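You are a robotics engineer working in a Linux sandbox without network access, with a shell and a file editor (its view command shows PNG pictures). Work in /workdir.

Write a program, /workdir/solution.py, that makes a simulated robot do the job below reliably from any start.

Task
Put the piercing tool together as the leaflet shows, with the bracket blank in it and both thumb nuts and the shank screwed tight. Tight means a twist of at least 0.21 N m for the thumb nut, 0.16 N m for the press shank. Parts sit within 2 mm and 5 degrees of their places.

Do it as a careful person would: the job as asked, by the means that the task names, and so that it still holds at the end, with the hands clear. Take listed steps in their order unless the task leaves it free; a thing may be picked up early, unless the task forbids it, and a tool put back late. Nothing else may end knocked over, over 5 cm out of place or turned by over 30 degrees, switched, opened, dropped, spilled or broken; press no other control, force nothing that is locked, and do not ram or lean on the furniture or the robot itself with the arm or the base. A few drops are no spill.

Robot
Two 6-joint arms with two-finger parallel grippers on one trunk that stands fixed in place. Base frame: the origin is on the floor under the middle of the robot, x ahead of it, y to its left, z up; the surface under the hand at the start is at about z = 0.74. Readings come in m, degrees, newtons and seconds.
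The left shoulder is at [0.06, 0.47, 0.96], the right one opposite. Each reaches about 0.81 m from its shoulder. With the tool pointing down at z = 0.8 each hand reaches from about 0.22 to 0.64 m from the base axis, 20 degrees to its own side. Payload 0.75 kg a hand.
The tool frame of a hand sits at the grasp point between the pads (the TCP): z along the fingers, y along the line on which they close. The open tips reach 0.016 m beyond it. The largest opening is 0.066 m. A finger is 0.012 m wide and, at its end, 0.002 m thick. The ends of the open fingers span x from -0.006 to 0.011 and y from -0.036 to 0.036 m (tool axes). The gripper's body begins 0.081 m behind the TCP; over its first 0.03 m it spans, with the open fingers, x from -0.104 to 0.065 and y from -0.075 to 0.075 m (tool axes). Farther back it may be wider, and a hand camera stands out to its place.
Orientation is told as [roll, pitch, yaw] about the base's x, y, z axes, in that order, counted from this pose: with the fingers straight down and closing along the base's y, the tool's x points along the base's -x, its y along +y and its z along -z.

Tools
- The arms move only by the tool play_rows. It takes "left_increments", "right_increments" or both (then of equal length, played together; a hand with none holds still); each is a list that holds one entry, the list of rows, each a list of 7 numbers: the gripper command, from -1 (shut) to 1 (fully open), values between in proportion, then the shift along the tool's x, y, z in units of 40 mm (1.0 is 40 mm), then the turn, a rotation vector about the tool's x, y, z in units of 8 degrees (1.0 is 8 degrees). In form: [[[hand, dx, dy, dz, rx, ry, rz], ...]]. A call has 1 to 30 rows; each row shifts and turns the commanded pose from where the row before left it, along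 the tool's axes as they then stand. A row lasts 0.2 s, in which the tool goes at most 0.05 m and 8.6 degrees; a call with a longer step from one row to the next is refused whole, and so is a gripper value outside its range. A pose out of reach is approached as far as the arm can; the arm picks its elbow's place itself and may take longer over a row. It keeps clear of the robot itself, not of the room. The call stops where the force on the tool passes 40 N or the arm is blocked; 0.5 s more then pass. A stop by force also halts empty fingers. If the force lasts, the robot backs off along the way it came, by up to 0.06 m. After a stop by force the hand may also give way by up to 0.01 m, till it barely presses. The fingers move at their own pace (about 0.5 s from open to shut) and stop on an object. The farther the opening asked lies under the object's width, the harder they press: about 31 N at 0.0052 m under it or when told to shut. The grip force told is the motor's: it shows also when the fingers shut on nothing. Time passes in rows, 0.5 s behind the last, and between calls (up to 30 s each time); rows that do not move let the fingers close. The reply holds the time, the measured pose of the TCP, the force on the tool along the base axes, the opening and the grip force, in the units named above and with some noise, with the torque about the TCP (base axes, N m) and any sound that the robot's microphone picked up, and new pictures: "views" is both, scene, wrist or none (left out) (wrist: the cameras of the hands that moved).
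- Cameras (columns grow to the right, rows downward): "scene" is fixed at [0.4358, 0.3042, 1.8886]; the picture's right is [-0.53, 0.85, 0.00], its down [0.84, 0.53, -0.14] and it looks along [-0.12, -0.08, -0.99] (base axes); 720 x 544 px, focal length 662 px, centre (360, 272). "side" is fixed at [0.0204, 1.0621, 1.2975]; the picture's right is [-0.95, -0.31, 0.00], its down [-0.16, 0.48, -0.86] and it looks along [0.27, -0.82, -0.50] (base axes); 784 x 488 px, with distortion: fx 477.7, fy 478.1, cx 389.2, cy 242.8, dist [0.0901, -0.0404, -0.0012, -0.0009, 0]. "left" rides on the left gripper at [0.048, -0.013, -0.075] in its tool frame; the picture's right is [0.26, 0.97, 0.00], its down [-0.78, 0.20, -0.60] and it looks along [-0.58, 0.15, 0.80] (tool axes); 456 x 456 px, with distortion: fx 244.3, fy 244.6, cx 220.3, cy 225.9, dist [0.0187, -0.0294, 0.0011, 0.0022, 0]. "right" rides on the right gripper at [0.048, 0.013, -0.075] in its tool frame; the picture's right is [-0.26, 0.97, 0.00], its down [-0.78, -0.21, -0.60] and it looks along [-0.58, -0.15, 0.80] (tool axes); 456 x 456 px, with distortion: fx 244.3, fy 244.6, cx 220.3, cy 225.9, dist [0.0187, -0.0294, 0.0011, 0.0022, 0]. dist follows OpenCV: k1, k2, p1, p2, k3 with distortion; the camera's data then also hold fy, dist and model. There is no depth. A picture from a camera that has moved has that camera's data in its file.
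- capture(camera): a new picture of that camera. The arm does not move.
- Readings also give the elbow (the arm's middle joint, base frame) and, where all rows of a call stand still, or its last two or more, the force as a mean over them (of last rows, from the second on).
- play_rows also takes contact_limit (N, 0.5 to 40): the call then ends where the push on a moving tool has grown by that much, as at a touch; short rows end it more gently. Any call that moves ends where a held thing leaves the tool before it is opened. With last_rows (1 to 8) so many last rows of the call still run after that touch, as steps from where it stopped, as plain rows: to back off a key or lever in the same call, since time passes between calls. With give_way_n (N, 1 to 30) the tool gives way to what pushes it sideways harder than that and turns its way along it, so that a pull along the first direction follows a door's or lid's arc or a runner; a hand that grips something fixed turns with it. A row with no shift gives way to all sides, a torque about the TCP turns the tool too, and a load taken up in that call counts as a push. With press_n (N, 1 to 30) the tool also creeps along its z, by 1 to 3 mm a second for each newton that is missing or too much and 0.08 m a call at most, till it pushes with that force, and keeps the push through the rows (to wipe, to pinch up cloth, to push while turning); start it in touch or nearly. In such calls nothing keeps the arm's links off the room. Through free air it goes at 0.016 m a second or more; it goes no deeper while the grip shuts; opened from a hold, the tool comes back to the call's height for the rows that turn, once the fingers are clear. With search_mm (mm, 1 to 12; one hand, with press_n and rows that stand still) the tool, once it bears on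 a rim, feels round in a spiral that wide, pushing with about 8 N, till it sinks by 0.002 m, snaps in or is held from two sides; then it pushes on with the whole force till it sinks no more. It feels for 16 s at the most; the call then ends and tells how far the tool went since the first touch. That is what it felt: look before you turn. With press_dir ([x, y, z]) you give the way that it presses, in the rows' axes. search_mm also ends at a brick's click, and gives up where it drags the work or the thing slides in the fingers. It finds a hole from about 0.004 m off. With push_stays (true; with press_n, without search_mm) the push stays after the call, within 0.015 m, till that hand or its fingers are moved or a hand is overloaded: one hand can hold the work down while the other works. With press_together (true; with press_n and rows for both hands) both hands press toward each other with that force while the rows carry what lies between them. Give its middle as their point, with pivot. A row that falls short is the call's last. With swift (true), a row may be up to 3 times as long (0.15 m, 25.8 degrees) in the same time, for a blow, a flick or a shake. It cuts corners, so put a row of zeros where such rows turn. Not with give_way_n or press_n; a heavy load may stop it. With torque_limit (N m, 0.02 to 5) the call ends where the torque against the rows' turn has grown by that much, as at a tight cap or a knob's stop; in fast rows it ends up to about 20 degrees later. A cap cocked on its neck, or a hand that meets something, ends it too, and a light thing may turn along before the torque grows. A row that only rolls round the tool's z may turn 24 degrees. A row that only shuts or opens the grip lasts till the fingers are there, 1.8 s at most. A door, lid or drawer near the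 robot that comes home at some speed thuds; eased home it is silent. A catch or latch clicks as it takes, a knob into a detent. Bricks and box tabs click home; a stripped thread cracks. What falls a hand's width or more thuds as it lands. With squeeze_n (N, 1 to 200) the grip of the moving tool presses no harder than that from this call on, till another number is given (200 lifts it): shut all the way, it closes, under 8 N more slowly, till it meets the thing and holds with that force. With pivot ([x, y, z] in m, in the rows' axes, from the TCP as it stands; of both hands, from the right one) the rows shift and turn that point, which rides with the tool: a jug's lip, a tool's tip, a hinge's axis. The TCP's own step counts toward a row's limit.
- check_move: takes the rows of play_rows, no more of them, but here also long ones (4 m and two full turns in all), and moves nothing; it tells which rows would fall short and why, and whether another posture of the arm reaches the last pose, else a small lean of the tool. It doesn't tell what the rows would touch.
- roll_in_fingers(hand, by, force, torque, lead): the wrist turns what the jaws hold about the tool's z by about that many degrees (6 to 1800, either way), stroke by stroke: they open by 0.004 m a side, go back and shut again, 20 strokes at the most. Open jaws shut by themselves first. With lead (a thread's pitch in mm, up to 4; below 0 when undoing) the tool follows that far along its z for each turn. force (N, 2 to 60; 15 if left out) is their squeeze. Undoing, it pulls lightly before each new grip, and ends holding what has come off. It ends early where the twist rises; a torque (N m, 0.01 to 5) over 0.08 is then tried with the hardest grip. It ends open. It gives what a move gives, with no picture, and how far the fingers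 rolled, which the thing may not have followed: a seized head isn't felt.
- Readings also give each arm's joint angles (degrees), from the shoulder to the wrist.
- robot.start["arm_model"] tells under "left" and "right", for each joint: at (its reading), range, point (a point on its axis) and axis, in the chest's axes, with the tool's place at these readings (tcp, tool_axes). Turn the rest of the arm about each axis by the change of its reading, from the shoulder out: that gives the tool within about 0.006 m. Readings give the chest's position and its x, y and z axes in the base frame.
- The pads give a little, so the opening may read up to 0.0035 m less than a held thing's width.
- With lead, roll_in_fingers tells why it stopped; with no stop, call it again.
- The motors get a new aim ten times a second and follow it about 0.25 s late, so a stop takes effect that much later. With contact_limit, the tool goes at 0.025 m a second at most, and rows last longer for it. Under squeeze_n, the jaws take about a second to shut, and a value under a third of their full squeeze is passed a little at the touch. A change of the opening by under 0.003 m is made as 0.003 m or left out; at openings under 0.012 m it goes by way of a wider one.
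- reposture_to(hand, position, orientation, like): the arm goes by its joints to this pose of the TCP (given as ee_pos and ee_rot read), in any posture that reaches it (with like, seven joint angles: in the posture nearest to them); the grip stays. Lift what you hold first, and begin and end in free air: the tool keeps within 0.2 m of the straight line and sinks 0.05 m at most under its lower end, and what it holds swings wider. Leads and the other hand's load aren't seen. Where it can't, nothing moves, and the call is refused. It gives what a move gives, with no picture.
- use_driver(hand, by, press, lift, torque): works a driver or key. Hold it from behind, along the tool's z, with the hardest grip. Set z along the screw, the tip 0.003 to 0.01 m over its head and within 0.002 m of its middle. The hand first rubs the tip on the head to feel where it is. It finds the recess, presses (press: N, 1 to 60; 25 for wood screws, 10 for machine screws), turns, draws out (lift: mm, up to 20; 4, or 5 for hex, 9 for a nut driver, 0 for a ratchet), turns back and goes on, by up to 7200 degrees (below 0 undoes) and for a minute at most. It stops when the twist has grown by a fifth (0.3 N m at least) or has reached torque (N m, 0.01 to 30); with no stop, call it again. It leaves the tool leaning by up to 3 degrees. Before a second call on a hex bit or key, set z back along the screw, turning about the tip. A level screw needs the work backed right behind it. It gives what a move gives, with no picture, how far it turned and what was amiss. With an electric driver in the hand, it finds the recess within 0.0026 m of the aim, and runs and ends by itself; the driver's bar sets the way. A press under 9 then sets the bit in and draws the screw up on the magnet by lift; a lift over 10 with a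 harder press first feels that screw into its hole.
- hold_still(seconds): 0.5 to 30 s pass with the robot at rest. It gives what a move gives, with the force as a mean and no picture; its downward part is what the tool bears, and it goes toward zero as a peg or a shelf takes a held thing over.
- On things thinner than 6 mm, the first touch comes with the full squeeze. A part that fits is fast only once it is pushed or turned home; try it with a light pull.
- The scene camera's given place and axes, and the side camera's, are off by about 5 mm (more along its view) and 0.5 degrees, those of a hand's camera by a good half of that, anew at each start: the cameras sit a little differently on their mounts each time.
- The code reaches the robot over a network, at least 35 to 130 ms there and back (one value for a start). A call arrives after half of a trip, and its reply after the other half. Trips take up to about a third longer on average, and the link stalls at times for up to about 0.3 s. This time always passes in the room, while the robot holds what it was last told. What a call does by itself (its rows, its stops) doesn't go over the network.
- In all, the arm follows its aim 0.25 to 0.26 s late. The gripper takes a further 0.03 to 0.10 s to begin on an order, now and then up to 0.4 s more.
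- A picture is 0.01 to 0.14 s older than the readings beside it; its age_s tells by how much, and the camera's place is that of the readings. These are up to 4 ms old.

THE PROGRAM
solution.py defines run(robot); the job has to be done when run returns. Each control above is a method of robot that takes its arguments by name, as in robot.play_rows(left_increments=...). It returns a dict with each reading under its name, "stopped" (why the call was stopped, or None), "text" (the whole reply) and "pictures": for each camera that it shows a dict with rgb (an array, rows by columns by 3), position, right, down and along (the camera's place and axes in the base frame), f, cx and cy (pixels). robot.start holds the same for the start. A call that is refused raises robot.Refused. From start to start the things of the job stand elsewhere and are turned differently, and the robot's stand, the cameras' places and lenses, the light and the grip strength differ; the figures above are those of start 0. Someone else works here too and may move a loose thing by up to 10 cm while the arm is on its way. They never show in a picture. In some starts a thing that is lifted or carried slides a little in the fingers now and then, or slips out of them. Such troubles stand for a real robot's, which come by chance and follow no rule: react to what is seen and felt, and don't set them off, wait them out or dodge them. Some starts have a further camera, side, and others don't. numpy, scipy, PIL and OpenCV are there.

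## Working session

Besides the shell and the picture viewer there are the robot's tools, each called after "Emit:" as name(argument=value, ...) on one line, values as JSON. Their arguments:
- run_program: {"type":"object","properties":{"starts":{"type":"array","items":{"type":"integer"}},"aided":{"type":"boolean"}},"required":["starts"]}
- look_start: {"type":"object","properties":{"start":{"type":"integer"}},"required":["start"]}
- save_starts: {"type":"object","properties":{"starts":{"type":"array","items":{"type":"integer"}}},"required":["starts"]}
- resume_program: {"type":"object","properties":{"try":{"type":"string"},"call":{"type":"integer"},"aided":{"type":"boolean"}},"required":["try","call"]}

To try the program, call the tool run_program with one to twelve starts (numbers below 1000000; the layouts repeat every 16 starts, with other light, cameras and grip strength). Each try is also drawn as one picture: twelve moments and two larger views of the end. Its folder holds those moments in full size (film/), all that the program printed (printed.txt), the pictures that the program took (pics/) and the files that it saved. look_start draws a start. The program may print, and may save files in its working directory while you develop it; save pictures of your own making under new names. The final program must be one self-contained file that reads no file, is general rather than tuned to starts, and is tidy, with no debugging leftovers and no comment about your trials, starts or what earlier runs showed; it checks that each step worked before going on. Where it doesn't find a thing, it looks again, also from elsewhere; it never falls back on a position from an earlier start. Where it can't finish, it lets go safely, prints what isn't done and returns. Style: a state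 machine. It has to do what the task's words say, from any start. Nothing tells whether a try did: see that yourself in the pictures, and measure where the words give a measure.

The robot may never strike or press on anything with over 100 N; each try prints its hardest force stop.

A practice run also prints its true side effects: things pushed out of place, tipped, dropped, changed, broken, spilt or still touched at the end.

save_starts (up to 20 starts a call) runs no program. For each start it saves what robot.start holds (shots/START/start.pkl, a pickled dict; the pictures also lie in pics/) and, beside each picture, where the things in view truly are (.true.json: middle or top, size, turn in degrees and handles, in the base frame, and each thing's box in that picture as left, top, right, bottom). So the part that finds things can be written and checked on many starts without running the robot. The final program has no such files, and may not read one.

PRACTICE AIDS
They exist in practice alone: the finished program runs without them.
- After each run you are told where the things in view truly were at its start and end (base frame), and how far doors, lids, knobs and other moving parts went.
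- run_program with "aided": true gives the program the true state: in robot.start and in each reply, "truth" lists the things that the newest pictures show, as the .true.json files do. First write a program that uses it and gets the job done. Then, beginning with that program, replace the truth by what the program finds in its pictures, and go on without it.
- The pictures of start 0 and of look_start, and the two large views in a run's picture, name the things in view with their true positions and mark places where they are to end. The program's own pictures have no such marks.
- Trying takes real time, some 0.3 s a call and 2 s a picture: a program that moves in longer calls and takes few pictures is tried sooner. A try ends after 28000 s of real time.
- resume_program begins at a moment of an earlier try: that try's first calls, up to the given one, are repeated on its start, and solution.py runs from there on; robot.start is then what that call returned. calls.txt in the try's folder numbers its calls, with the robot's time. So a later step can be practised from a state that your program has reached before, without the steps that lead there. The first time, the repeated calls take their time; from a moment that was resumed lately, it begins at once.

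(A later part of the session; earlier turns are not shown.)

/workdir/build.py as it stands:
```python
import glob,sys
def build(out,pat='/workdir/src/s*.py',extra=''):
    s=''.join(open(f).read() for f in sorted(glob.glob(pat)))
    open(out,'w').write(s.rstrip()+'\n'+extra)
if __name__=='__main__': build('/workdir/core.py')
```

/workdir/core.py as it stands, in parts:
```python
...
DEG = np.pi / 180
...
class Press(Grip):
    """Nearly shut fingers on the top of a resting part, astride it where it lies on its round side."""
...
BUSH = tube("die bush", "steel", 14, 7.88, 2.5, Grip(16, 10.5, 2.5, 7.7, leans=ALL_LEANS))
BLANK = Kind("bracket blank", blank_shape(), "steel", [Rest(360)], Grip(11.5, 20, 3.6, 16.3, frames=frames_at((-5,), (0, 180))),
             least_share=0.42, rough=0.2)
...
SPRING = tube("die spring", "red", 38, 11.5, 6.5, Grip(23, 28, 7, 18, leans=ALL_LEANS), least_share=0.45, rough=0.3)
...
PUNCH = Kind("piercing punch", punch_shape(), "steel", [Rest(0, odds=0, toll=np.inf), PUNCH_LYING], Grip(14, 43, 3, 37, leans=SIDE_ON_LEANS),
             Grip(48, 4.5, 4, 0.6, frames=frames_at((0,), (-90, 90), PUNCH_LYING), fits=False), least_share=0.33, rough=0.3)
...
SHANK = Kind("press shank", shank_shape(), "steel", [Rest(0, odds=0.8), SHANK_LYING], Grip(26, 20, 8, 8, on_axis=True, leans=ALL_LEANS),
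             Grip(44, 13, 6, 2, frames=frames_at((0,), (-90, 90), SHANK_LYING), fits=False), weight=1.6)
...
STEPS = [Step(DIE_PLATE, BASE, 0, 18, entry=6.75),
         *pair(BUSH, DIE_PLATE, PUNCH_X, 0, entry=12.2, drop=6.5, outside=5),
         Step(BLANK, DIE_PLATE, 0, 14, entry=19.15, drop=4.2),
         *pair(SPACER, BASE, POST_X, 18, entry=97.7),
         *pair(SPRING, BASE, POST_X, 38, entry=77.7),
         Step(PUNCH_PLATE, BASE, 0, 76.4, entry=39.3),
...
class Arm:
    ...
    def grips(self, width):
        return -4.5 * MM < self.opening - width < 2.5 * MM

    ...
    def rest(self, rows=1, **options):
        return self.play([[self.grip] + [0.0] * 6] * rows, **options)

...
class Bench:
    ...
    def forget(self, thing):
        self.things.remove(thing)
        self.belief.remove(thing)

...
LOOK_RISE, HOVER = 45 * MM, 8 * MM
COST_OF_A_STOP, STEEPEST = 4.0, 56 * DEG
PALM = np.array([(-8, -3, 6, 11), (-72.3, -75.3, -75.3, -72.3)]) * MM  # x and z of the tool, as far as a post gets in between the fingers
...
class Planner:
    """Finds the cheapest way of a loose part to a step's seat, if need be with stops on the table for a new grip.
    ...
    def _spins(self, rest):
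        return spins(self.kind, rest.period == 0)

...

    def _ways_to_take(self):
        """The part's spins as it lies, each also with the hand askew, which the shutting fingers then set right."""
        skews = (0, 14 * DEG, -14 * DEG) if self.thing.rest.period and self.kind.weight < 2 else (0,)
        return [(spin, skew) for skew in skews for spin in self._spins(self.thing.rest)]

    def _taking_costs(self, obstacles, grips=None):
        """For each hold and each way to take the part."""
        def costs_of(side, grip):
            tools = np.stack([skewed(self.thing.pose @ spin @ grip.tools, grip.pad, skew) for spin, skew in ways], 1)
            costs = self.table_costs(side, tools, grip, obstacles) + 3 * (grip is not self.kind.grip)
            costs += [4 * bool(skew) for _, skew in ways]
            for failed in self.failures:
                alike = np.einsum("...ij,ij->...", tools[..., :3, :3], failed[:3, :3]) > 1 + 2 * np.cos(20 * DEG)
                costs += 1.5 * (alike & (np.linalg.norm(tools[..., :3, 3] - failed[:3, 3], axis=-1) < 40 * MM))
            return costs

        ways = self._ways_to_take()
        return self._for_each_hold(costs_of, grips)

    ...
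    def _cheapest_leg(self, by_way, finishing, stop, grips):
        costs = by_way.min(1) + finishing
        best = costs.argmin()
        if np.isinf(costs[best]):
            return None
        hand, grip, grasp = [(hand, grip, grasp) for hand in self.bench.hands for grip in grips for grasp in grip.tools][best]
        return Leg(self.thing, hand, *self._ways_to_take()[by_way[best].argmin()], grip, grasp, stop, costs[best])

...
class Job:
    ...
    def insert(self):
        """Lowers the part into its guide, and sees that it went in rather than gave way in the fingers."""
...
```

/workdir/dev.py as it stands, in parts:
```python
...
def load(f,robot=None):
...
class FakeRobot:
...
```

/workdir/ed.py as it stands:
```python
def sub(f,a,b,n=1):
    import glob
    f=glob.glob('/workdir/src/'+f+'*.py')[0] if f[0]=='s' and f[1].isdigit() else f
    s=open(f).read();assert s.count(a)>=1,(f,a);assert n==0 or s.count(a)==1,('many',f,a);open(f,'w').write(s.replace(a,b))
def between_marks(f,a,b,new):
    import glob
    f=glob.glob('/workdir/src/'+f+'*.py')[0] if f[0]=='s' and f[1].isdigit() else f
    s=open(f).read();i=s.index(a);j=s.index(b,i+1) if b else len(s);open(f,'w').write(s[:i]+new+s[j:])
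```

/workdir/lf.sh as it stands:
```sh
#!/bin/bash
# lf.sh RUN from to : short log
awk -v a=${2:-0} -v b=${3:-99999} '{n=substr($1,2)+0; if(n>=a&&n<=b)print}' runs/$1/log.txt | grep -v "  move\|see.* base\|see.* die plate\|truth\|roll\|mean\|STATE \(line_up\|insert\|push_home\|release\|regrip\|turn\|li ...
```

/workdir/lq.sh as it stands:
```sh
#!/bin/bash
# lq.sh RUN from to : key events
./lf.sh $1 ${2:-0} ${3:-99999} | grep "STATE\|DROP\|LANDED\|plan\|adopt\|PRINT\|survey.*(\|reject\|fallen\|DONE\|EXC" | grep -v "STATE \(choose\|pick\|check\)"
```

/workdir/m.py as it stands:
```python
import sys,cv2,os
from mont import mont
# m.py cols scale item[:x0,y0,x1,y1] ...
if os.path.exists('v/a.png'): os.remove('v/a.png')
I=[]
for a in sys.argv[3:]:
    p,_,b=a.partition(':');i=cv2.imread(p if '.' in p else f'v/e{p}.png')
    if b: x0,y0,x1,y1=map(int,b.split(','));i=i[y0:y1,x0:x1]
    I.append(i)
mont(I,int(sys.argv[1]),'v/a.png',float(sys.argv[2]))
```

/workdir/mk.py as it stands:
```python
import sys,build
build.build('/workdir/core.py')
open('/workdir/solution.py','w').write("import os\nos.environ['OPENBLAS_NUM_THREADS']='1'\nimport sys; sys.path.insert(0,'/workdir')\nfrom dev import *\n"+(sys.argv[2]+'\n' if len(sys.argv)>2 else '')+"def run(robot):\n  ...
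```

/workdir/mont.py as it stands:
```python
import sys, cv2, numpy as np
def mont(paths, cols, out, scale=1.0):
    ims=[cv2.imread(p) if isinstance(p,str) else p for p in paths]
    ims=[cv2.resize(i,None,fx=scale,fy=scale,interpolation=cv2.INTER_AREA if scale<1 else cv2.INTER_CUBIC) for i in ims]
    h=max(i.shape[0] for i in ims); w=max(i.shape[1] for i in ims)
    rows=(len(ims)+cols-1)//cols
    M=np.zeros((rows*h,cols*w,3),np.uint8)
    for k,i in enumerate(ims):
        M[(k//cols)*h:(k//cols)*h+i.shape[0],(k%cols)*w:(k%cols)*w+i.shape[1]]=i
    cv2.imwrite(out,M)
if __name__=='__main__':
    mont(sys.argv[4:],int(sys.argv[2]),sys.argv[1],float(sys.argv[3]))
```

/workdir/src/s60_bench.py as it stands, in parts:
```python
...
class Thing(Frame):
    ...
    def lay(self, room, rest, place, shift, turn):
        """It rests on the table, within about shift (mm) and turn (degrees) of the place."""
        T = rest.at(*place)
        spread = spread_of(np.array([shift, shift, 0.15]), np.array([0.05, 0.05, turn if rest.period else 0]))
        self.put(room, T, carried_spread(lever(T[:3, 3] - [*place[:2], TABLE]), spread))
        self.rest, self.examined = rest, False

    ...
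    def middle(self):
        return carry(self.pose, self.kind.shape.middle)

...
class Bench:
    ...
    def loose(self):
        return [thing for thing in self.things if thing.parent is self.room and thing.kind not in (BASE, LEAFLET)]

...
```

View /workdir/v/a1.png

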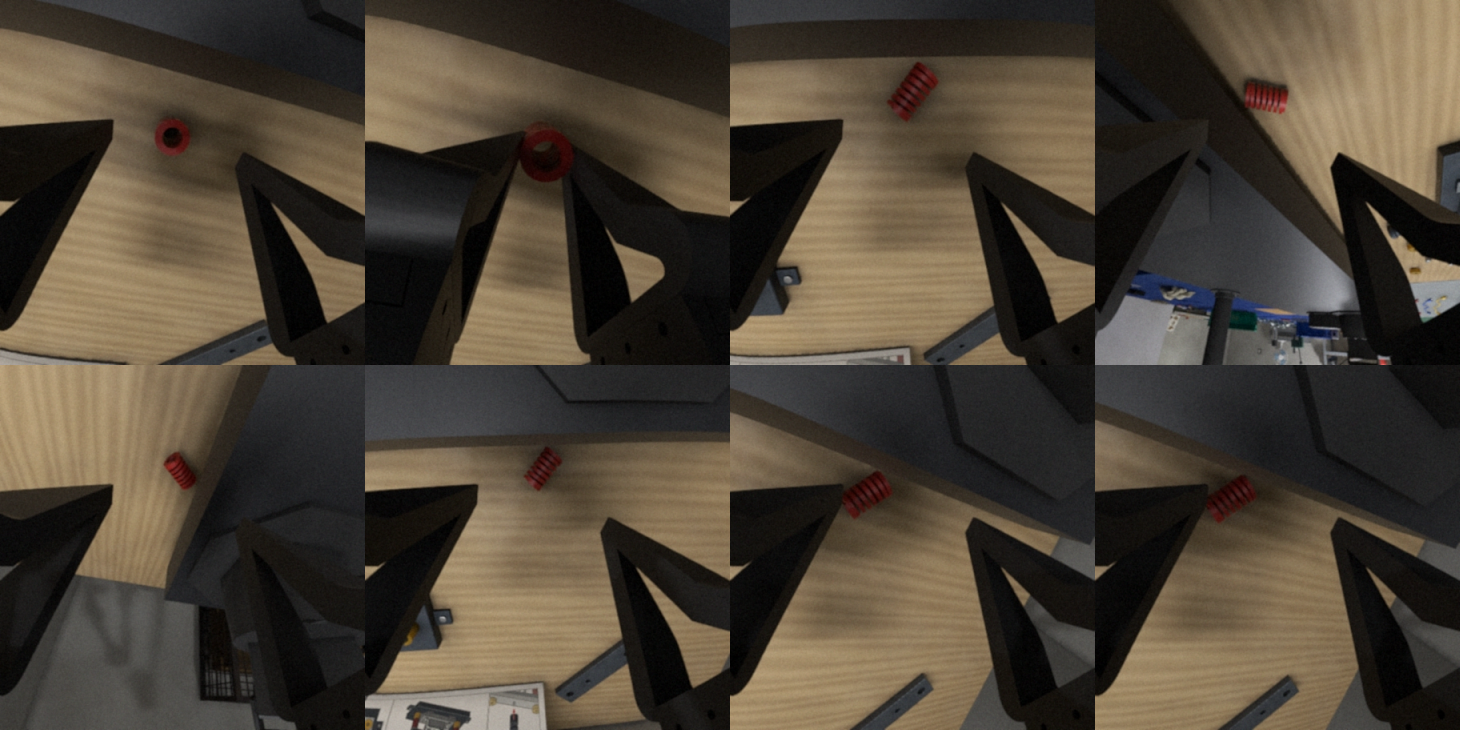

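```bash
cd /workdir; python build.py >/dev/null 2>&1; grep -n "TRUNK" src/*.py | head; grep -n "def strain" -A12 src/s40_kinematics.py; grep -n "^LOWEST_JOINTS\|^HIGHEST_JOINTS\|LOWEST_JOINTS,.*=" -A1 src/s40_kinematics.py; grep -n "def obstacles" -A16 src/s60_bench.py; cat > /tmp/p.py <<'E'
import sys;sys.path.insert(0,'/workdir')
from dev import *
job,name,n=load('runs/057_start128/w/c121_choose.pk',FakeRobot());b=job.bench
t=min((t for t in b.loose() if t.kind is SPRING),key=lambda t:-t.middle[1]);step=STEPS[7]
for x in (0.19,0.198,0.21):
  row=''
  for yaw in range(0,180,15):
    t.lay(b.room,SPRING.rests[1],(x,0.419,yaw*DEG),1,1)
    p=Planner(b,t,step);c=p._taking_costs(p.obstacles).min();d=p._taking_costs(p.obstacles,[Press(SPRING.shape,t.rest)]).min()
    row+=f' {yaw}:{c:.0f}/{d:.0f}'
  print(x,row)
E
python /tmp/p.py; cat runs/064_start144/pics/404_left.json
```

```text
src/s42_body.py:3:TRUNK = Shape(50).box(-330, 168, -640, 640, 775, 835)
src/s55_clear.py:42:    ahead, above = (tools[:, axis, :3] @ points.T + tools[:, axis, 3:] - TRUNK.corners[:, axis].max() for axis in (0, 2))
src/s60_bench.py:191:        return [(TRUNK, np.eye(4), 8 * MM)] + [(arm_shape(hand.side, hand.true_joints), np.eye(4), 8 * MM)
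src/s60_bench.py:198:        bodies = [(TRUNK, np.eye(4), 0.0), (WALL, pose(p=(far_edge, 0, 0)), 0.0)]
53:def strain(q):
54-    """What a posture costs: little in the middle of the joints' ranges, infinity beyond them."""
55-    room = np.minimum(q - LOWEST_JOINTS, HIGHEST_JOINTS - q)
56-    comfort = np.array([10, 8, 20, 70, 25, 25]) * DEG
57-    return np.where(room.min(-1) < 0, np.inf, (np.clip(1 - room / comfort, 0, 1) ** 2).sum(-1))
58-
59-
60-def shoulder_load(q, payload):
61-    """The torque (N m) on the shoulder in postures (..., 6) with a payload (N) in the hand."""
62-    _, shoulder, elbow, roll, pitch, _ = np.moveaxis(q, -1, 0)
63-    to_elbow = length(UPPER_ARM) * np.sin(shoulder + ELBOW_STRAIGHT)
64-    to_wrist = to_elbow + FOREARM * np.sin(shoulder + elbow)
65-    to_tool = to_wrist + HAND * (np.sin(shoulder + elbow) * np.cos(pitch) + np.cos(shoulder + elbow) * np.cos(roll) * np.sin(pitch))
7:LOWEST_JOINTS = np.array([-120, -70, 20, -130, 15, -168]) * DEG
8:HIGHEST_JOINTS = np.array([120, 68.5, 160, 130, 122, 168]) * DEG
9-LIFTING_LIMIT = 12.5  # N m on the shoulder
194:    def obstacles(self, but=None, steps=()):
195-        """What a hand has to keep clear of, now or when those steps are done too."""
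196-        widths = self.top.sum(1)
197-        far_edge = MAP_POINTS[widths > widths.max() / 3, 0, 0].max(initial=0.66) - 8 * MM
198-        bodies = [(TRUNK, np.eye(4), 0.0), (WALL, pose(p=(far_edge, 0, 0)), 0.0)]
199-        bodies += [(step.kind.shape, self.first(BASE).pose @ step.place, 0.0) for step in steps]
200-        for thing in self.things:
201-            if thing is not but and not isinstance(thing.parent, Hand):
202-                margin = 10 * MM if thing.kind is LEAFLET else 2 * MM if thing in self.loose() else 0.0
203-                bodies.append((thing.kind.shape, thing.pose, margin))
204-        return Obstacles(bodies)
205-
206-    def note_touch(self, thing, host, gap):
207-        """The held thing is felt to rest on the host, though it was believed to be gap over it."""
208-        information = np.array([[1 / (0.5 * MM) ** 2]])
209-        self.belief.update(thing.seen_from(host)[1][2:3], information, -gap * information[0])
210-
0.19  0:2/7 15:6/10 30:inf/inf 45:inf/inf 60:inf/inf 75:inf/inf 90:inf/inf 105:inf/inf 120:inf/inf 135:inf/inf 150:inf/inf 165:inf/11
0.198  0:1/4 15:2/6 30:6/10 45:inf/inf 60:inf/inf 75:9/inf 90:5/inf 105:9/inf 120:inf/inf 135:inf/inf 150:inf/10 165:inf/6
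0.21  0:1/4 15:1/4 30:1/4 45:6/6 60:7/8 75:4/12 90:4/inf 105:4/12 120:7/8 135:11/6 150:inf/4 165:inf/4
{"position": [0.2017, 0.4006, 0.9201], "right": [-0.0157, 0.9972, 0.0734], "down": [0.9259, -0.0132, 0.3775], "along": [0.3774, 0.0738, -0.923], "f": 244.3, "cx": 220.3, "cy": 225.9, "fy": 244.6, "dist": [0.0187, -0.0294, 0.0011, 0.0022, 0], "model": "radial", "age_s": 0.031}
```

```bash
cd /workdir; for r in 143 147; do ls runs/064_start$r/pics | grep scene.png | sort -n | tr '\n' ' '; echo; done; cat > /tmp/q.py <<'E'
import cv2,glob,json,os,sys,numpy as np
def last_before(run,k):
    F=sorted(glob.glob(f'runs/{run}/pics/*.png'),key=lambda f:int(os.path.basename(f).split('_')[0]))
    return F
rows=[]
for run,c in (('064_start143',(0.435,0.105,0.79)),('064_start147',(0.435,0.105,0.79))):
    T=[]
    for f in last_before(run,0):
        if f.endswith('scene.png'):
            d=json.load(open(f[:-3]+'json'));v=np.array(c)-d['position'];z=v@d['along'];u=int(d['cx']+d['f']*(v@d['right'])/z);w=int(d['cy']+d['f']*(v@d['down'])/z)
            a=cv2.resize(cv2.imread(f)[w-50:w+50,u-80:u+80],None,fx=1.6,fy=1.6,interpolation=cv2.INTER_CUBIC);cv2.putText(a,os.path.basename(f)[:4],(2,14),0,.5,(0,255,255),1);T.append(a)
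    T=T[:24]+[np.zeros_like(T[0])]*(24-len(T[:24]))
    rows+= [np.hstack(T[i:i+6]) for i in range(0,24,6)]
cv2.imwrite('v/a1.png',np.vstack(rows))
E
python /tmp/q.py
```

```text
000_scene.png 007_scene.png 035_scene.png 042_scene.png 093_scene.png 137_scene.png 179_scene.png 219_scene.png 267_scene.png 313_scene.png 365_scene.png 410_scene.png 452_scene.png 492_scene.png 520_scene.png 554_scene.png 583_scene.png 626_scene.png 904_scene.png 932_scene.png 1140_scene.png 1165_scene.png 
000_scene.png 008_scene.png 036_scene.png 037_scene.png 088_scene.png 128_scene.png 168_scene.png 210_scene.png 256_scene.png 299_scene.png 347_scene.png 392_scene.png 393_scene.png 398_scene.png 399_scene.png 443_scene.png 471_scene.png 511_scene.png 551_scene.png 594_scene.png 650_scene.png 890_scene.png 915_scene.png 1124_scene.png 1150_scene.png 
```

View /workdir/v/a1.png

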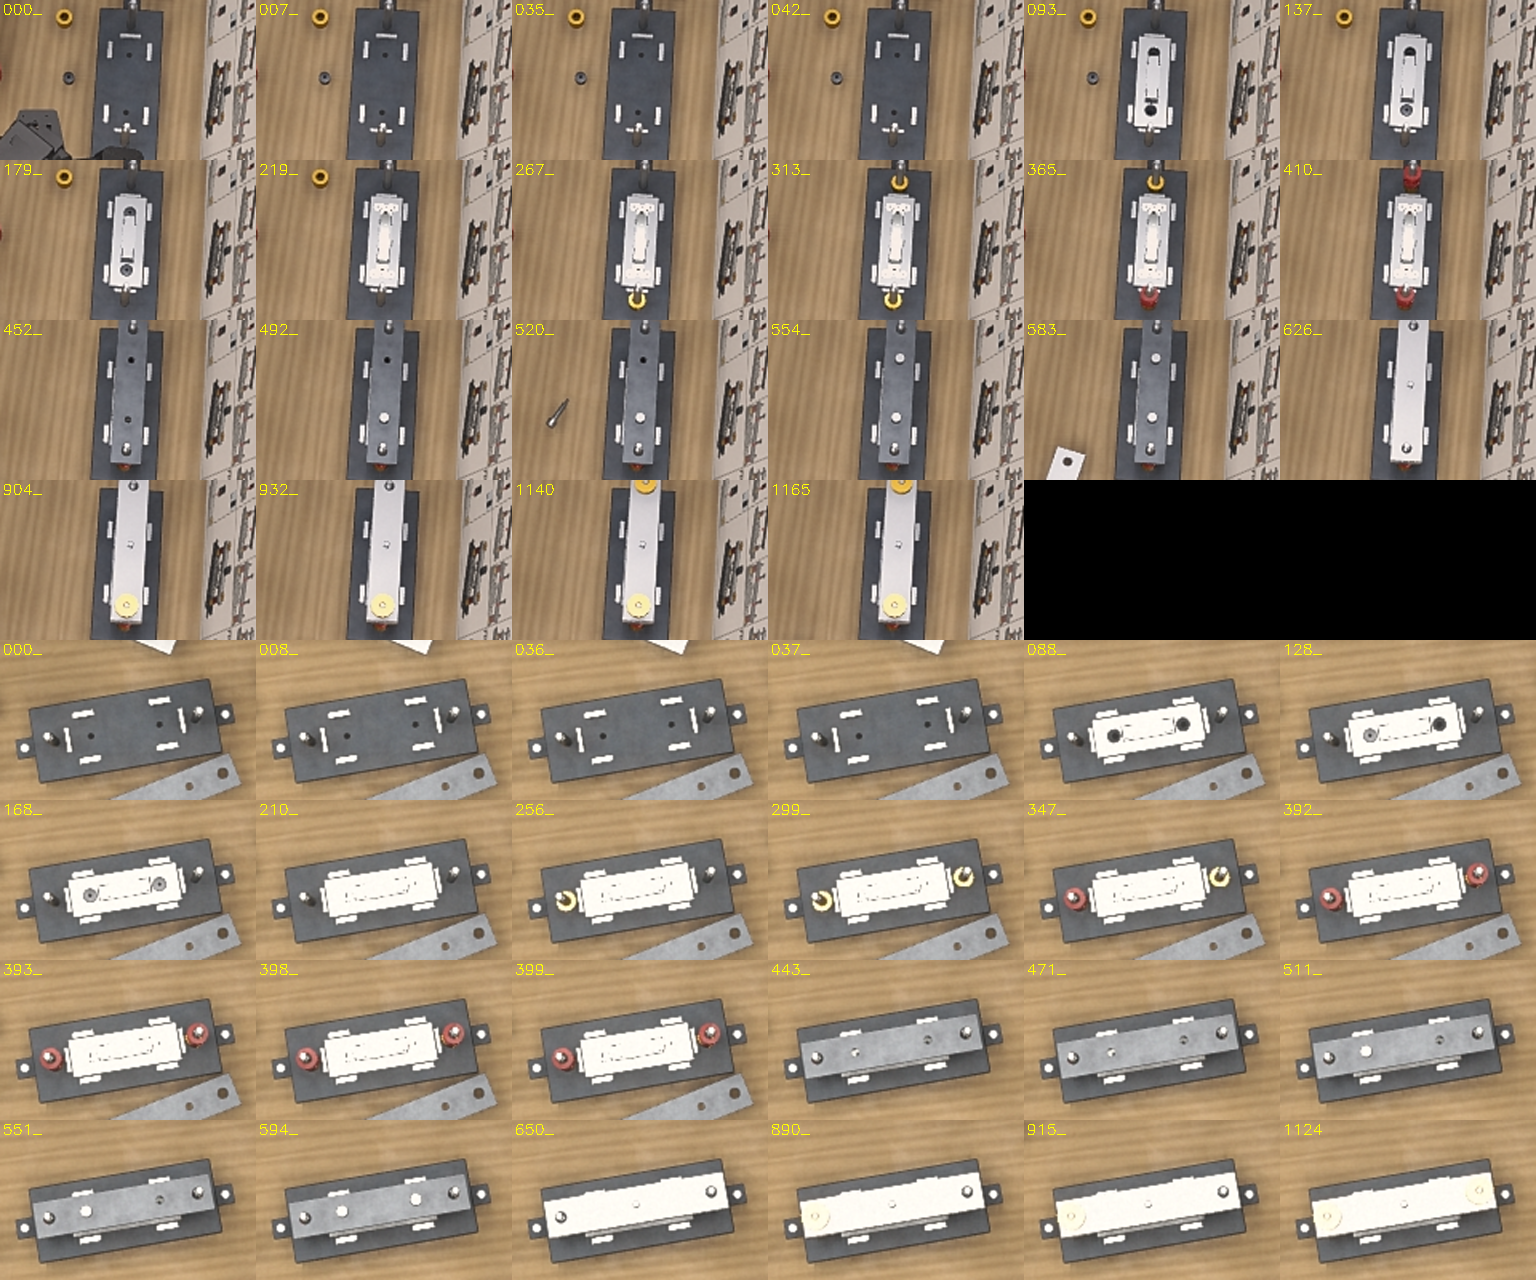

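```bash
cd /workdir; python - <<'E'
from ed import *
sub('s65','''    def _ways_to_take(self):
        """The part's spins as it lies, each also with the hand askew, which the shutting fingers then set right."""
        skews = (0, 14 * DEG, -14 * DEG) if self.thing.rest.period and self.kind.weight < 2 else (0,)
        return [(spin, skew) for skew in skews for spin in self._spins(self.thing.rest)]
''','''    def _ways_to_take(self, grips):
        """The part's spins as it lies, each also with the hand askew: shutting fingers set a little right, pressing ones need not."""
        most = 0 if not self.thing.rest.period or self.kind.weight >= 2 else 4 if isinstance(grips[0], Press) else 1
        return [(spin, k * SKEW) for k in sorted(range(most, -most - 1, -1), key=abs) for spin in self._spins(self.thing.rest)]
''')
sub('s65',"COST_OF_A_STOP, STEEPEST = 4.0, 56 * DEG","COST_OF_A_STOP, STEEPEST, SKEW = 4.0, 56 * DEG, 14 * DEG")
sub('s65',"costs += [4 * bool(skew) for _, skew in ways]","costs += [4 * abs(skew) / SKEW for _, skew in ways]")
sub('s65',"ways = self._ways_to_take()\n","ways = self._ways_to_take(grips or self.kind.grips)\n")
sub('s65',"*self._ways_to_take()[by_way","*self._ways_to_take(grips)[by_way")
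E
python build.py; cat > /tmp/p.py <<'E'
import sys;sys.path.insert(0,'/workdir')
from dev import *
job,name,n=load('runs/057_start128/w/c121_choose.pk',FakeRobot());b=job.bench
for o in b.loose():
    if o.middle[0]<0.3 and o.kind is not SPRING: b.forget(o)
S=[t for t in b.loose() if t.kind is SPRING];t=S[0];b.forget(S[1])
for kind,step in ((SPRING,STEPS[7]),(BUSH,STEPS[2]),(PUNCH,STEPS[9]),(SHANK,STEPS[-1]),(BLANK,STEPS[3])):
  t.kind=kind;rest=kind.rests[-1]
  for x,y in ((0.18,0.42),(0.19,0.42),(0.2,0.42),(0.18,0.1),(0.19,0.1),(0.2,0.1)):
    row=''
    for yaw in range(0,180,15):
      t.lay(b.room,rest,(x,y,yaw*DEG),1,1)
      p=Planner(b,t,step);c=p._taking_costs(p.obstacles).min()
      d=p._taking_costs(p.obstacles,[Press(kind.shape,t.rest)]).min() if np.isinf(c) else 0
      row+=' '+('g' if np.isfinite(c) else f'{d:.0f}' if np.isfinite(d) else '-').rjust(2)
    print(kind.name[:12].ljust(12),x,y,row)
E
python /tmp/p.py; python mk.py "until=lambda j,n: len(j.steps)<9 and n=='choose'"
```

```text
die spring   0.18 0.42   -  -  -  -  -  -  -  -  -  -  -  -
die spring   0.19 0.42   g  g 14 18 22  -  -  - 22 18 14 11
die spring   0.2 0.42   g  g  g 12 16  g  g  g 16 12  9  5
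die spring   0.18 0.1   -  -  -  -  -  -  -  -  -  -  -  -
die spring   0.19 0.1   g  g 14 18 22  -  -  - 22 18 14 10
die spring   0.2 0.1   g  g  g 12 16  g  g  g 16 12  9  5
die bush     0.18 0.42   -  -  -  -  -  -  -  -  -  -  -  -
die bush     0.19 0.42   g  g 14 18 22  -  g  - 22 18 15 11
die bush     0.2 0.42   g  g  g 13  g  g  g  g  g 13  9  5
die bush     0.18 0.1   -  -  -  -  -  -  -  -  -  -  -  -
die bush     0.19 0.1   g  g 14 18 22  -  g  - 23 19 15 10
die bush     0.2 0.1   g  g  g 13  g  g  g  g  g 13  9  g
piercing pun 0.18 0.42   g  g 10 16 22  -  -  -  -  -  -  -
piercing pun 0.19 0.42   g  g  g 10 17 24  g  -  -  -  -  -
piercing pun 0.2 0.42   g  g  g  g  g  g  g  g  g  -  -  -
piercing pun 0.18 0.1   g  g 10 16 22  -  -  -  -  -  -  -
piercing pun 0.19 0.1   g  g  g 10 17 24  g  -  -  -  -  -
piercing pun 0.2 0.1   g  g  g  g  g  g  g  g  g  -  -  -
press shank  0.18 0.42   - 12 16  -  -  -  -  -  -  -  -  -
press shank  0.19 0.42   4  7 11 15 20  -  -  - 23 20  -  -
press shank  0.2 0.42   g  g  5  9  g  g  g  g  g 15 12  9
press shank  0.18 0.1   - 12 16  -  -  -  -  -  -  -  -  -
press shank  0.19 0.1   4  7 11 15 20  -  -  - 23 20  -  g
press shank  0.2 0.1   g  g  5  9  g  g  g  g  g 15 12  g
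bracket blan 0.18 0.42   -  -  -  -  -  -  -  -  -  -  -  -
bracket blan 0.19 0.42   5 10 15 20  -  -  -  -  -  -  -  g
bracket blan 0.2 0.42   g  g  9 14 19 24  -  - 21 17  g  g
bracket blan 0.18 0.1   -  -  -  -  -  -  -  -  -  -  -  -
bracket blan 0.19 0.1   5  9 14 19  -  -  -  -  -  -  -  g
bracket blan 0.2 0.1   g  g  9 14 19 24  -  - 21 17  g  g
```

Emit:
run_program(starts=[144])

```text
start 144: the program ran to its end; ended at 547 s after 328 calls; force stops 0; side effects: none; picture: runs/065_start144/film.png
truly, at the start (base frame, m): die plate middle [0.279, 0.358, 0.759], turned -97.0 degrees; bracket blank middle [0.284, 0.63, 0.75], turned 57.0 degrees; punch plate middle [0.507, 0.517, 0.745], turned 135.0 degrees; top plate middle [0.487, -0.025, 0.753], turned 98.0 degrees; die bush middle [0.469, 0.119, 0.747], turned 13.0 degrees; brass spacer middle [0.205, 0.263, 0.75], turned -64.0 degrees; die spring middle [0.226, 0.194, 0.759], turned -12.0 degrees; piercing punch middle [0.392, -0.214, 0.745], turned -134.0 degrees; die bush middle [0.378, 0.321, 0.747], turned 148.0 degrees; brass spacer middle [0.458, 0.28, 0.75], turned 44.0 degrees; die spring middle [0.215, 0.401, 0.759], turned -71.0 degrees; piercing punch middle [0.327, -0.165, 0.745], turned 175.0 degrees; thumb nut middle [0.301, -0.044, 0.747], turned 138.0 degrees; thumb nut middle [0.294, -0.249, 0.747], turned -115.0 degrees; press shank middle [0.284, 0.074, 0.753], turned 13.0 degrees; leaflet middle [0.613, 0.202, 0.883], turned -89.0 degrees
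truly, at the end (base frame, m): die plate middle [0.385, 0.155, 0.777], turned 90.0 degrees; bracket blank middle [0.385, 0.155, 0.782], turned -90.0 degrees; punch plate middle [0.507, 0.517, 0.745], turned 135.0 degrees; top plate middle [0.487, -0.025, 0.753], turned 98.0 degrees; die bush middle [0.386, 0.113, 0.765], turned -136.0 degrees; brass spacer middle [0.385, 0.239, 0.768], turned -51.0 degrees; die spring middle [0.385, 0.071, 0.797], turned 156.0 degrees; piercing punch middle [0.392, -0.214, 0.745], turned -134.0 degrees; die bush middle [0.385, 0.196, 0.765], turned -92.0 degrees; brass spacer middle [0.385, 0.07, 0.768], turned 160.0 degrees; die spring middle [0.215, 0.401, 0.759], turned -71.0 degrees; piercing punch middle [0.327, -0.165, 0.745], turned 175.0 degrees; thumb nut middle [0.301, -0.044, 0.747], turned 138.0 degrees; thumb nut middle [0.294, -0.249, 0.747], turned -115.0 degrees; press shank middle [0.284, 0.074, 0.753], turned 13.0 degrees; leaflet middle [0.613, 0.202, 0.883], turned -89.0 degrees
end choose die spring on the left calls 328 t 547 cpu 34
```

```bash
cd /workdir; diff -rq src src_bak_064; grep -n capture runs/064_start144/calls.txt | tr '\n' ';'; echo; ls runs/064_start144/pics | grep scene.png | tr '\n' ' '; echo; ls runs/065_start144/w | grep "choose" | sort -t c -k2 -n | tail -3; grep survey runs/065_start144/log.txt | tail -2
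```

```text
Files src/s65_plan.py and src_bak_064/s65_plan.py differ
6:6 14.0 s capture;27:27 86.1 s capture;36:36 105.8 s capture;60:60 149.2 s capture;98:98 208.3 s capture;146:146 272.5 s capture;180:180 325.1 s capture;222:222 391.9 s capture;281:281 476.1 s capture;329:329 548.0 s capture;340:340 565.2 s capture;362:362 593.9 s capture;372:372 625.2 s capture;377:377 636.0 s capture;382:382 647.2 s capture;407:407 715.5 s capture;412:412 726.5 s capture;433:433 789.5 s capture;438:438 800.1 s capture;461:461 865.8 s capture;475:475 886.0 s capture;480:480 897.2 s capture;
000_scene.png 008_scene.png 037_scene.png 049_scene.png 078_scene.png 122_scene.png 175_scene.png 212_scene.png 257_scene.png 319_scene.png 369_scene.png 380_scene.png 402_scene.png 412_scene.png 417_scene.png 422_scene.png 448_scene.png 453_scene.png 475_scene.png 480_scene.png 504_scene.png 518_scene.png 523_scene.png 
c238_choose.pk
c285_choose.pk
c328_choose.pk
[243 415s]    survey243 0.2s +  - 
[289 487s]    survey289 0.2s +  - 
```

```bash
cd /workdir; python mk.py "resume='/workdir/runs/065_start144/w/c328_choose.pk',hook=hook,until=lambda j,n:len(j.steps)<8" "def hook(job):
    b=job.bench
    for t in b.loose():
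        if t.kind is SPRING: b.forget(t)
    for h in b.hands: h.guess_aim();h.grip=1.0
    job.leg=None;job.earlier=(SPRING,view_at('065_start144',289)[1].picture)
"
```

```text
(no output)
```

Emit:
resume_program(try="064_start144", call=361)

```text
start 144: the program ran to its end; ended at 946 s after 198 calls; force stops 2, the hardest at 45 N; side effects: none; picture: runs/066_start144/film.png
truly, at the start (base frame, m): die plate middle [0.279, 0.358, 0.759], turned -97.0 degrees; bracket blank middle [0.284, 0.63, 0.75], turned 57.0 degrees; punch plate middle [0.507, 0.517, 0.745], turned 135.0 degrees; top plate middle [0.487, -0.025, 0.753], turned 98.0 degrees; die bush middle [0.469, 0.119, 0.747], turned 13.0 degrees; brass spacer middle [0.205, 0.263, 0.75], turned -64.0 degrees; die spring middle [0.226, 0.194, 0.759], turned -12.0 degrees; piercing punch middle [0.392, -0.214, 0.745], turned -134.0 degrees; die bush middle [0.378, 0.321, 0.747], turned 148.0 degrees; brass spacer middle [0.458, 0.28, 0.75], turned 44.0 degrees; die spring middle [0.215, 0.401, 0.759], turned -71.0 degrees; piercing punch middle [0.327, -0.165, 0.745], turned 175.0 degrees; thumb nut middle [0.301, -0.044, 0.747], turned 138.0 degrees; thumb nut middle [0.294, -0.249, 0.747], turned -115.0 degrees; press shank middle [0.284, 0.074, 0.753], turned 13.0 degrees; leaflet middle [0.613, 0.202, 0.883], turned -89.0 degrees
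truly, at the end (base frame, m): die plate middle [0.385, 0.155, 0.777], turned 90.0 degrees; bracket blank middle [0.385, 0.154, 0.782], turned -90.0 degrees; punch plate middle [0.507, 0.517, 0.745], turned 135.0 degrees; top plate middle [0.487, -0.025, 0.753], turned 98.0 degrees; die bush middle [0.385, 0.113, 0.765], turned -138.0 degrees; brass spacer middle [0.385, 0.239, 0.768], turned -21.0 degrees; die spring middle [0.386, 0.071, 0.797], turned 156.0 degrees; piercing punch middle [0.392, -0.214, 0.745], turned -134.0 degrees; die bush middle [0.385, 0.196, 0.765], turned -76.0 degrees; brass spacer middle [0.385, 0.071, 0.768], turned -21.0 degrees; die spring middle [0.385, 0.239, 0.797], turned 172.0 degrees; piercing punch middle [0.327, -0.165, 0.745], turned 175.0 degrees; thumb nut middle [0.301, -0.044, 0.747], turned 138.0 degrees; thumb nut middle [0.294, -0.249, 0.747], turned -115.0 degrees; press shank middle [0.284, 0.074, 0.753], turned 13.0 degrees; leaflet middle [0.613, 0.202, 0.883], turned -89.0 degrees
[398] Trouble: stopped in row 1 (left hand): the force on the tool passed it
end choose punch plate calls 526 t 946 cpu 45
```

```bash
cd /workdir; ./lq.sh $(ls runs | tail -1) | head -60
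```

```text
[331] fallen331 die spring 112 0.4s [-258.2 -180.6 21.3]t15 [-258.2 -182.6 21.3]t15 [-260.2 -180.6 21.3]t15
[331] STATE look_closely die spring on the left
[338] adopt [-263.4 -186.9 11.2]t90 odds 1.15 [58.1 67. 62.8]
[341] plan die spring~90 z11(196,421,139) None
[341] plan die spring~90 z11(196,421,139) left OTHER SKEW lean -111 cost 113.6 stop None
[345] STATE slide die spring on the left
[352] survey352 0.6s + die spring/(196,421,141) - 
[355] fallen355 die spring 0 0.3s
[355] plan die spring/(196,421,141) None
[355] plan die spring/(196,421,141) left OTHER SKEW lean -111 cost 113.6 stop None
[359] STATE slide die spring on the left
[370] survey370 0.5s + die spring/(220,416,141) - 
[373] fallen373 die spring 112 0.4s [-257.7 -164.3 22.2]t30 [-259.2 -161.9 11.5]t90 [-259.2 -161.9 11.5]t90
[373] STATE look_closely die spring on the left
[380] adopt [-259. -161.9 10.6]t90 odds 1.15 [60.3 83.1 73.3]
[383] plan die spring~90 z11(221,417,140) left OTHER SKEW lean -90 cost 22.8 stop (1, array([435., 460., 105.]))
[398] PRINT Trouble: stopped in row 1 (left hand): the force on the tool passed its limit at 41 N (the readings are from after the
[398] STATE recover die spring on the left
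[407] plan die spring~90 z10(221,416,140) left OTHER SKEW lean -90 cost 24.4 stop (1, array([435., 460., 105.]))
[413] STATE let_be die spring on the left
[418] fallen418 die spring 112 0.4s [-257.7 -164.4 22.3]t30 [-259.2 -162.1 11.6]t90 [-259.2 -162.1 11.6]t90
[418] STATE look_closely die spring on the left
[425] adopt [-258.7 -161.9 11. ]t90 odds 1.15 [58.5 79.5 65.3]
[428] plan die spring~90 z11(221,416,142) left OTHER SKEW lean -90 cost 26.3 stop (1, array([435., 460., 105.]))
[445] STATE let_be die spring on the left
[450] fallen450 die spring 112 0.4s [-264.4 -164.9 11.7]t90 [-264.4 -164.9 11.7]t90 [-264.4 -164.9 11.7]t90
[450] STATE look_closely die spring on the left
[457] adopt [-263.5 -164.7 11. ]t90 odds 1.15 [59.3 76.6 69.9]
[460] plan die spring~90 z11(218,421,135) left OTHER SKEW lean -90 cost 27.4 stop (1, array([435., 460., 105.]))
[477] STATE set_down die spring on the left
[490] plan die spring/(435,461,105) left lean 38 cost 5.9 stop None
[526] DONE die spring on the left tries 8 misses 0 strokes 0 [ 1. 0.5 -0. ] tilt 0.1
```

```bash
cd /workdir; awk '{n=substr($1,2)+0; if((n>=343&&n<=352)||(n>=383&&n<=415))print}' runs/066_start144/log.txt | grep -v "see.* base\|STATE choose\|survey" | sed 's/ b \[.*\]//; s/   */ /g' | cut -c1-170; ls runs/066_start144/w/o{34,35,36,38,39,40,41,43,44}*.jpg | xargs -n1 basename | tr '\n' ' '
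```

```text
[343 632s] see343 die spring True 0.62 n201 d1.3 [ 0.8 0.2 -0.9 -0.2 -0.2 1. ]
[344 633s] grip l 15.7 -> 15.8 0.1 
[345 634s] move l 26.3 off [-0.8 -0.3 0.1 0. 0.2 0.2] F [0.7 0.1 1.4] 
[345 634s] STATE slide die spring on the left cpu 8
[346 635s] see346 die spring True 0.79 n255 d0.7 [ 0. -0. -0.1 0. 0. 0.3]
[347 636s] move l 15.1 off [ 0.1 -0.1 0.6 0. -0. 0.2] F [-0.3 0.6 1.7] 
[348 637s] move l 2.1 off [ 1.1 0.1 0.8 0.1 -0.3 0.1] F [0.3 0.9 1.6] 
[349 640s] move l 35.0 off [-1.5 0.9 -0.5 -0.2 0.1 -0.4] F [-3.4 0. 1.8] 
[350 642s] move l 45.4 off [-0.9 -0.7 -1.1 0.1 -0.1 0.2] F [-0.1 0.4 -2.5] 
[351 643s] grip l 66.0 -> 65.5 0.0 
[383 708s] plan die spring~90 z11(221,417,140) left OTHER SKEW lean -90 cost 22.8 stop (1, array([435., 460., 105.]))
[383 708s] STATE pick die spring on the left cpu 19
[384 713s] move l 424.4 off [-0.7 1.5 1.9 -0. 0.1 -0.1] F [ 1.3 -0.2 1.6] 
[385 714s] see385 die spring True 0.71 n221 d2.0 [-0.3 0.1 -1.8 0. 0. 0.1]
[386 715s] grip l 50.0 -> 50.0 0.1 
[387 716s] move l 27.4 off [-2.1 -0.1 0.4 0.1 0.7 -0.1] F [-2.3 0.5 1.7] 
[388 717s] move l 2.3 off [-0.6 -0.2 -0.2 0.1 0. 0. ] F [-1.5 0.9 -0.8] 
[388 717s] STATE take die spring on the left cpu 19
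[389 718s] move l 6.2 off [-0.3 -0.2 0.7 0. 0.2 0.1] F [-0.8 0. 2. ] 
[390 719s] move l 6.1 off [-1.3 -0.2 -0.4 -0. 0.4 0.1] F [-1.4 -0.2 1.6] 
[391 720s] move l 6.3 off [-1.5 -0.3 0.4 -0. 0.2 0. ] F [-1.9 -0.2 1.4] 
[392 721s] move l 2.5 off [-1.4 -0.3 1.2 -0.2 0.1 -0.1] F [-2.7 0.4 7.6] 
[393 722s] see393 die spring True 0.74 n330 d3.7 [ 1.8 -1.4 -1.3 -0.1 -0.1 1. ]
[394 723s] move l 4.0 off [-2.5 0.8 2.4 -0.4 0.2 -0.6] F [-3.7 5.1 21.9] 
[395 724s] move l 3.5 off [-2.4 0.7 2.3 -0.2 0.3 -0.7] F [-5.2 8.7 28.1] 
[396 724s] move l 3.3 off [-2.3 0.7 2.2 -0.5 0.6 -0.7] F [-1.2 10.6 32.4] 
[397 725s] move l 3.3 off [-2.4 0.7 2.1 -0.5 0.6 -0.7] F [-2.8 12.1 36.2] 
[398 726s] reply play_rows ['stopped in row 1 (left hand): the force on the tool passed its limit at 41 N (the readings are from after the stop); the commanded pose is no
[398 726s] move l 3.3 off [-2.7 0.9 2.3 -0.5 0.7 -0.7] F [-0.5 2.4 4.2] stopped in row 1 (
[398 726s] PRINT Trouble: stopped in row 1 (left hand): the force on the tool passed its limit at 41 N (the readings are from after the stop); the commanded pose is now t
[398 726s] STATE recover die spring on the left cpu 19
[400 730s] move l 112.9 off [-3.1 3.1 4.3 -0.4 0.5 -0.5] F [-0.3 -0.3 -1.2] 
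[404 736s] move l 382.2 off [ 0.1 -0.5 -1.1 -0. -0.2 0.4] F [ 1. -0.1 -2.1] 
[406 738s] grip l 66.0 -> 66.1 0.0 
[407 738s] plan die spring~90 z10(221,416,140) left OTHER SKEW lean -90 cost 24.4 stop (1, array([435., 460., 105.]))
[407 738s] STATE pick die spring on the left cpu 21
[408 744s] move l 423.2 off [-2.5 0.6 0.8 -0.1 0. 0.2] F [1.6 0.2 1.1] 
[409 744s] see409 die spring True 0.73 n223 d1.8 [-0.7 0.4 -1.7 0. 0. -0.2]
[410 746s] grip l 50.0 -> 50.0 0.1 
[411 747s] move l 26.5 off [-0.7 0.5 -1.3 -0.1 0.4 -0.2] F [-1.5 -0.8 2. ] 
[412 748s] move l 1.9 off [-0.2 0.5 -0.7 -0. 0. -0.3] F [-0.7 -0.5 -2.3] 
[412 748s] STATE take die spring on the left cpu 21
[413 749s] move l 6.2 off [-1.3 0.3 1.3 -0. 0.3 -0.2] F [-1. 0. 1.3] 
[413 749s] STATE let_be die spring on the left cpu 21
[414 750s] move l 45.5 off [ 0.4 0.1 -0.5 0.1 0. 0.2] F [-0.4 0.5 -3. ] 
[415 754s] move l 415.0 off [-0.2 -1.1 1. -0.2 0. 0.3] F [ 1.2 0.2 -2.6] 
o341.jpg o343.jpg o346.jpg o352.jpg o355.jpg o357.jpg o360.jpg o380.jpg o383.jpg o385.jpg o393.jpg o407.jpg o409.jpg o418.jpg o430.jpg o438.jpg ls: cannot access 'runs/066_start144/w/o44*.jpg': No such file or directory
```

```bash
cd /workdir; W=runs/066_start144/w; python m.py 3 0.56 $W/o346.jpg $W/o360.jpg $W/o385.jpg $W/o393.jpg $W/o409.jpg $W/o438.jpg; cp v/a.png v/a1.png; awk '{n=substr($1,2)+0; if((n>=359&&n<=369)||(n>=432&&n<=446))print}' runs/066_start144/log.txt | grep -v "see.* base\|STATE choose\|survey" | sed 's/ b \[.*\]//; s/   */ /g' | cut -c1-130
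```

```text
[359 657s] move l 26.1 off [-1. 0.6 1.1 -0. 0.2 -0.1] F [1.5 1.4 1.3] 
[359 657s] STATE slide die spring on the left cpu 10
[360 658s] see360 die spring True 0.86 n252 d1.7 [ 0.5 0.8 -0.7 -0.1 -0.2 0.3]
[361 659s] move l 16.2 off [-1.1 0.7 0.6 0.1 0.1 -0.1] F [-0.3 0.1 1.2] 
[362 660s] move l 1.3 off [ 0.4 0.3 -0.3 0.1 -0.1 -0.1] F [ 1.8 -0.8 -1.4] 
[363 661s] move l 2.2 off [ 0.4 0.4 0.2 0.1 -0.1 0.1] F [-0.9 0.6 1. ] 
[364 662s] move l 2.2 off [ 0.4 -0.6 0.3 0.2 -0.1 0.3] F [0.6 0.7 1.9] 
[365 663s] move l 2.2 off [ 0.1 -0.4 -1. 0.1 0. 0.4] F [-1. 0.9 2.2] 
[366 664s] move l 2.1 off [-0.2 -1. 0.6 -0.1 0.2 0.3] F [ 0.4 1.2 13.5] 
[367 667s] move l 35.0 off [-8.7 -2.6 0.3 -0.5 1.3 -0.4] F [-6.3 1.5 12.7] 
[368 669s] move l 45.4 off [-0.8 0.4 0.5 0.1 0. -0. ] F [-1.3 0. -2.2] 
[369 670s] grip l 66.0 -> 66.1 0.0 
[432 797s] move l 25.5 off [-0.7 2.1 1.2 0.1 0.3 0.1] F [ 1.1 -0.7 1.3] 
[433 798s] move l 2.2 off [ 0.3 0.2 -0.1 0.1 -0.1 0.1] F [0. 0.4 1.7] 
[433 798s] STATE take die spring on the left cpu 31
[434 799s] move l 6.2 off [-0.6 -0.4 0.3 -0.3 0.1 -0. ] F [0.2 0.9 1.1] 
[435 800s] move l 6.3 off [-1.3 -0.4 0. -0.1 -0. -0.2] F [-0.9 -0.3 1.1] 
[436 801s] move l 6.4 off [-2.2 -0.3 0.4 -0.2 0. -0.1] F [-0.8 -0.4 2.2] 
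[437 802s] move l 3.1 off [-2.9 -0.6 0.6 -0.2 0.2 -0.1] F [-1. -0.3 2. ] 
[438 803s] see438 die spring True 0.71 n329 d3.4 [-1.6 0.7 -1.7 -0.3 -0.4 -0.7]
[439 804s] move l 3.2 off [-1.4 -0.9 2.3 -0.3 0.3 0.3] F [ 0.3 -0.5 13.2] 
[440 804s] move l 2.7 off [-1.3 -0.9 2.2 -0.2 0.6 0.2] F [ 1.9 0. 15. ] 
[441 805s] move l 2.7 off [-1.1 -1. 2.1 -0.2 0.6 0.3] F [ 2.7 1.2 22.2] 
[442 806s] move l 2.5 off [-1.2 -1. 2. -0.2 0.6 0.3] F [ 2.8 1.6 26. ] 
[443 807s] move l 2.5 off [-1.1 -1. 2. -0.2 0.5 0.3] F [ 3.2 2.6 30. ] 
[444 808s] reply play_rows ['stopped in row 1 (left hand): the force on the tool passed its limit at 45 N (the readings are from a
[444 808s] grip l 0.0 -> 43.7 0.1 
[445 809s] grip l 50.0 -> 49.7 0.0 
[445 809s] STATE let_be die spring on the left cpu 31
[446 810s] move l 45.5 off [-1.6 0.5 6.7 -0.5 0.8 0.2] F [ 1.3 -0.4 -2.3] 
```

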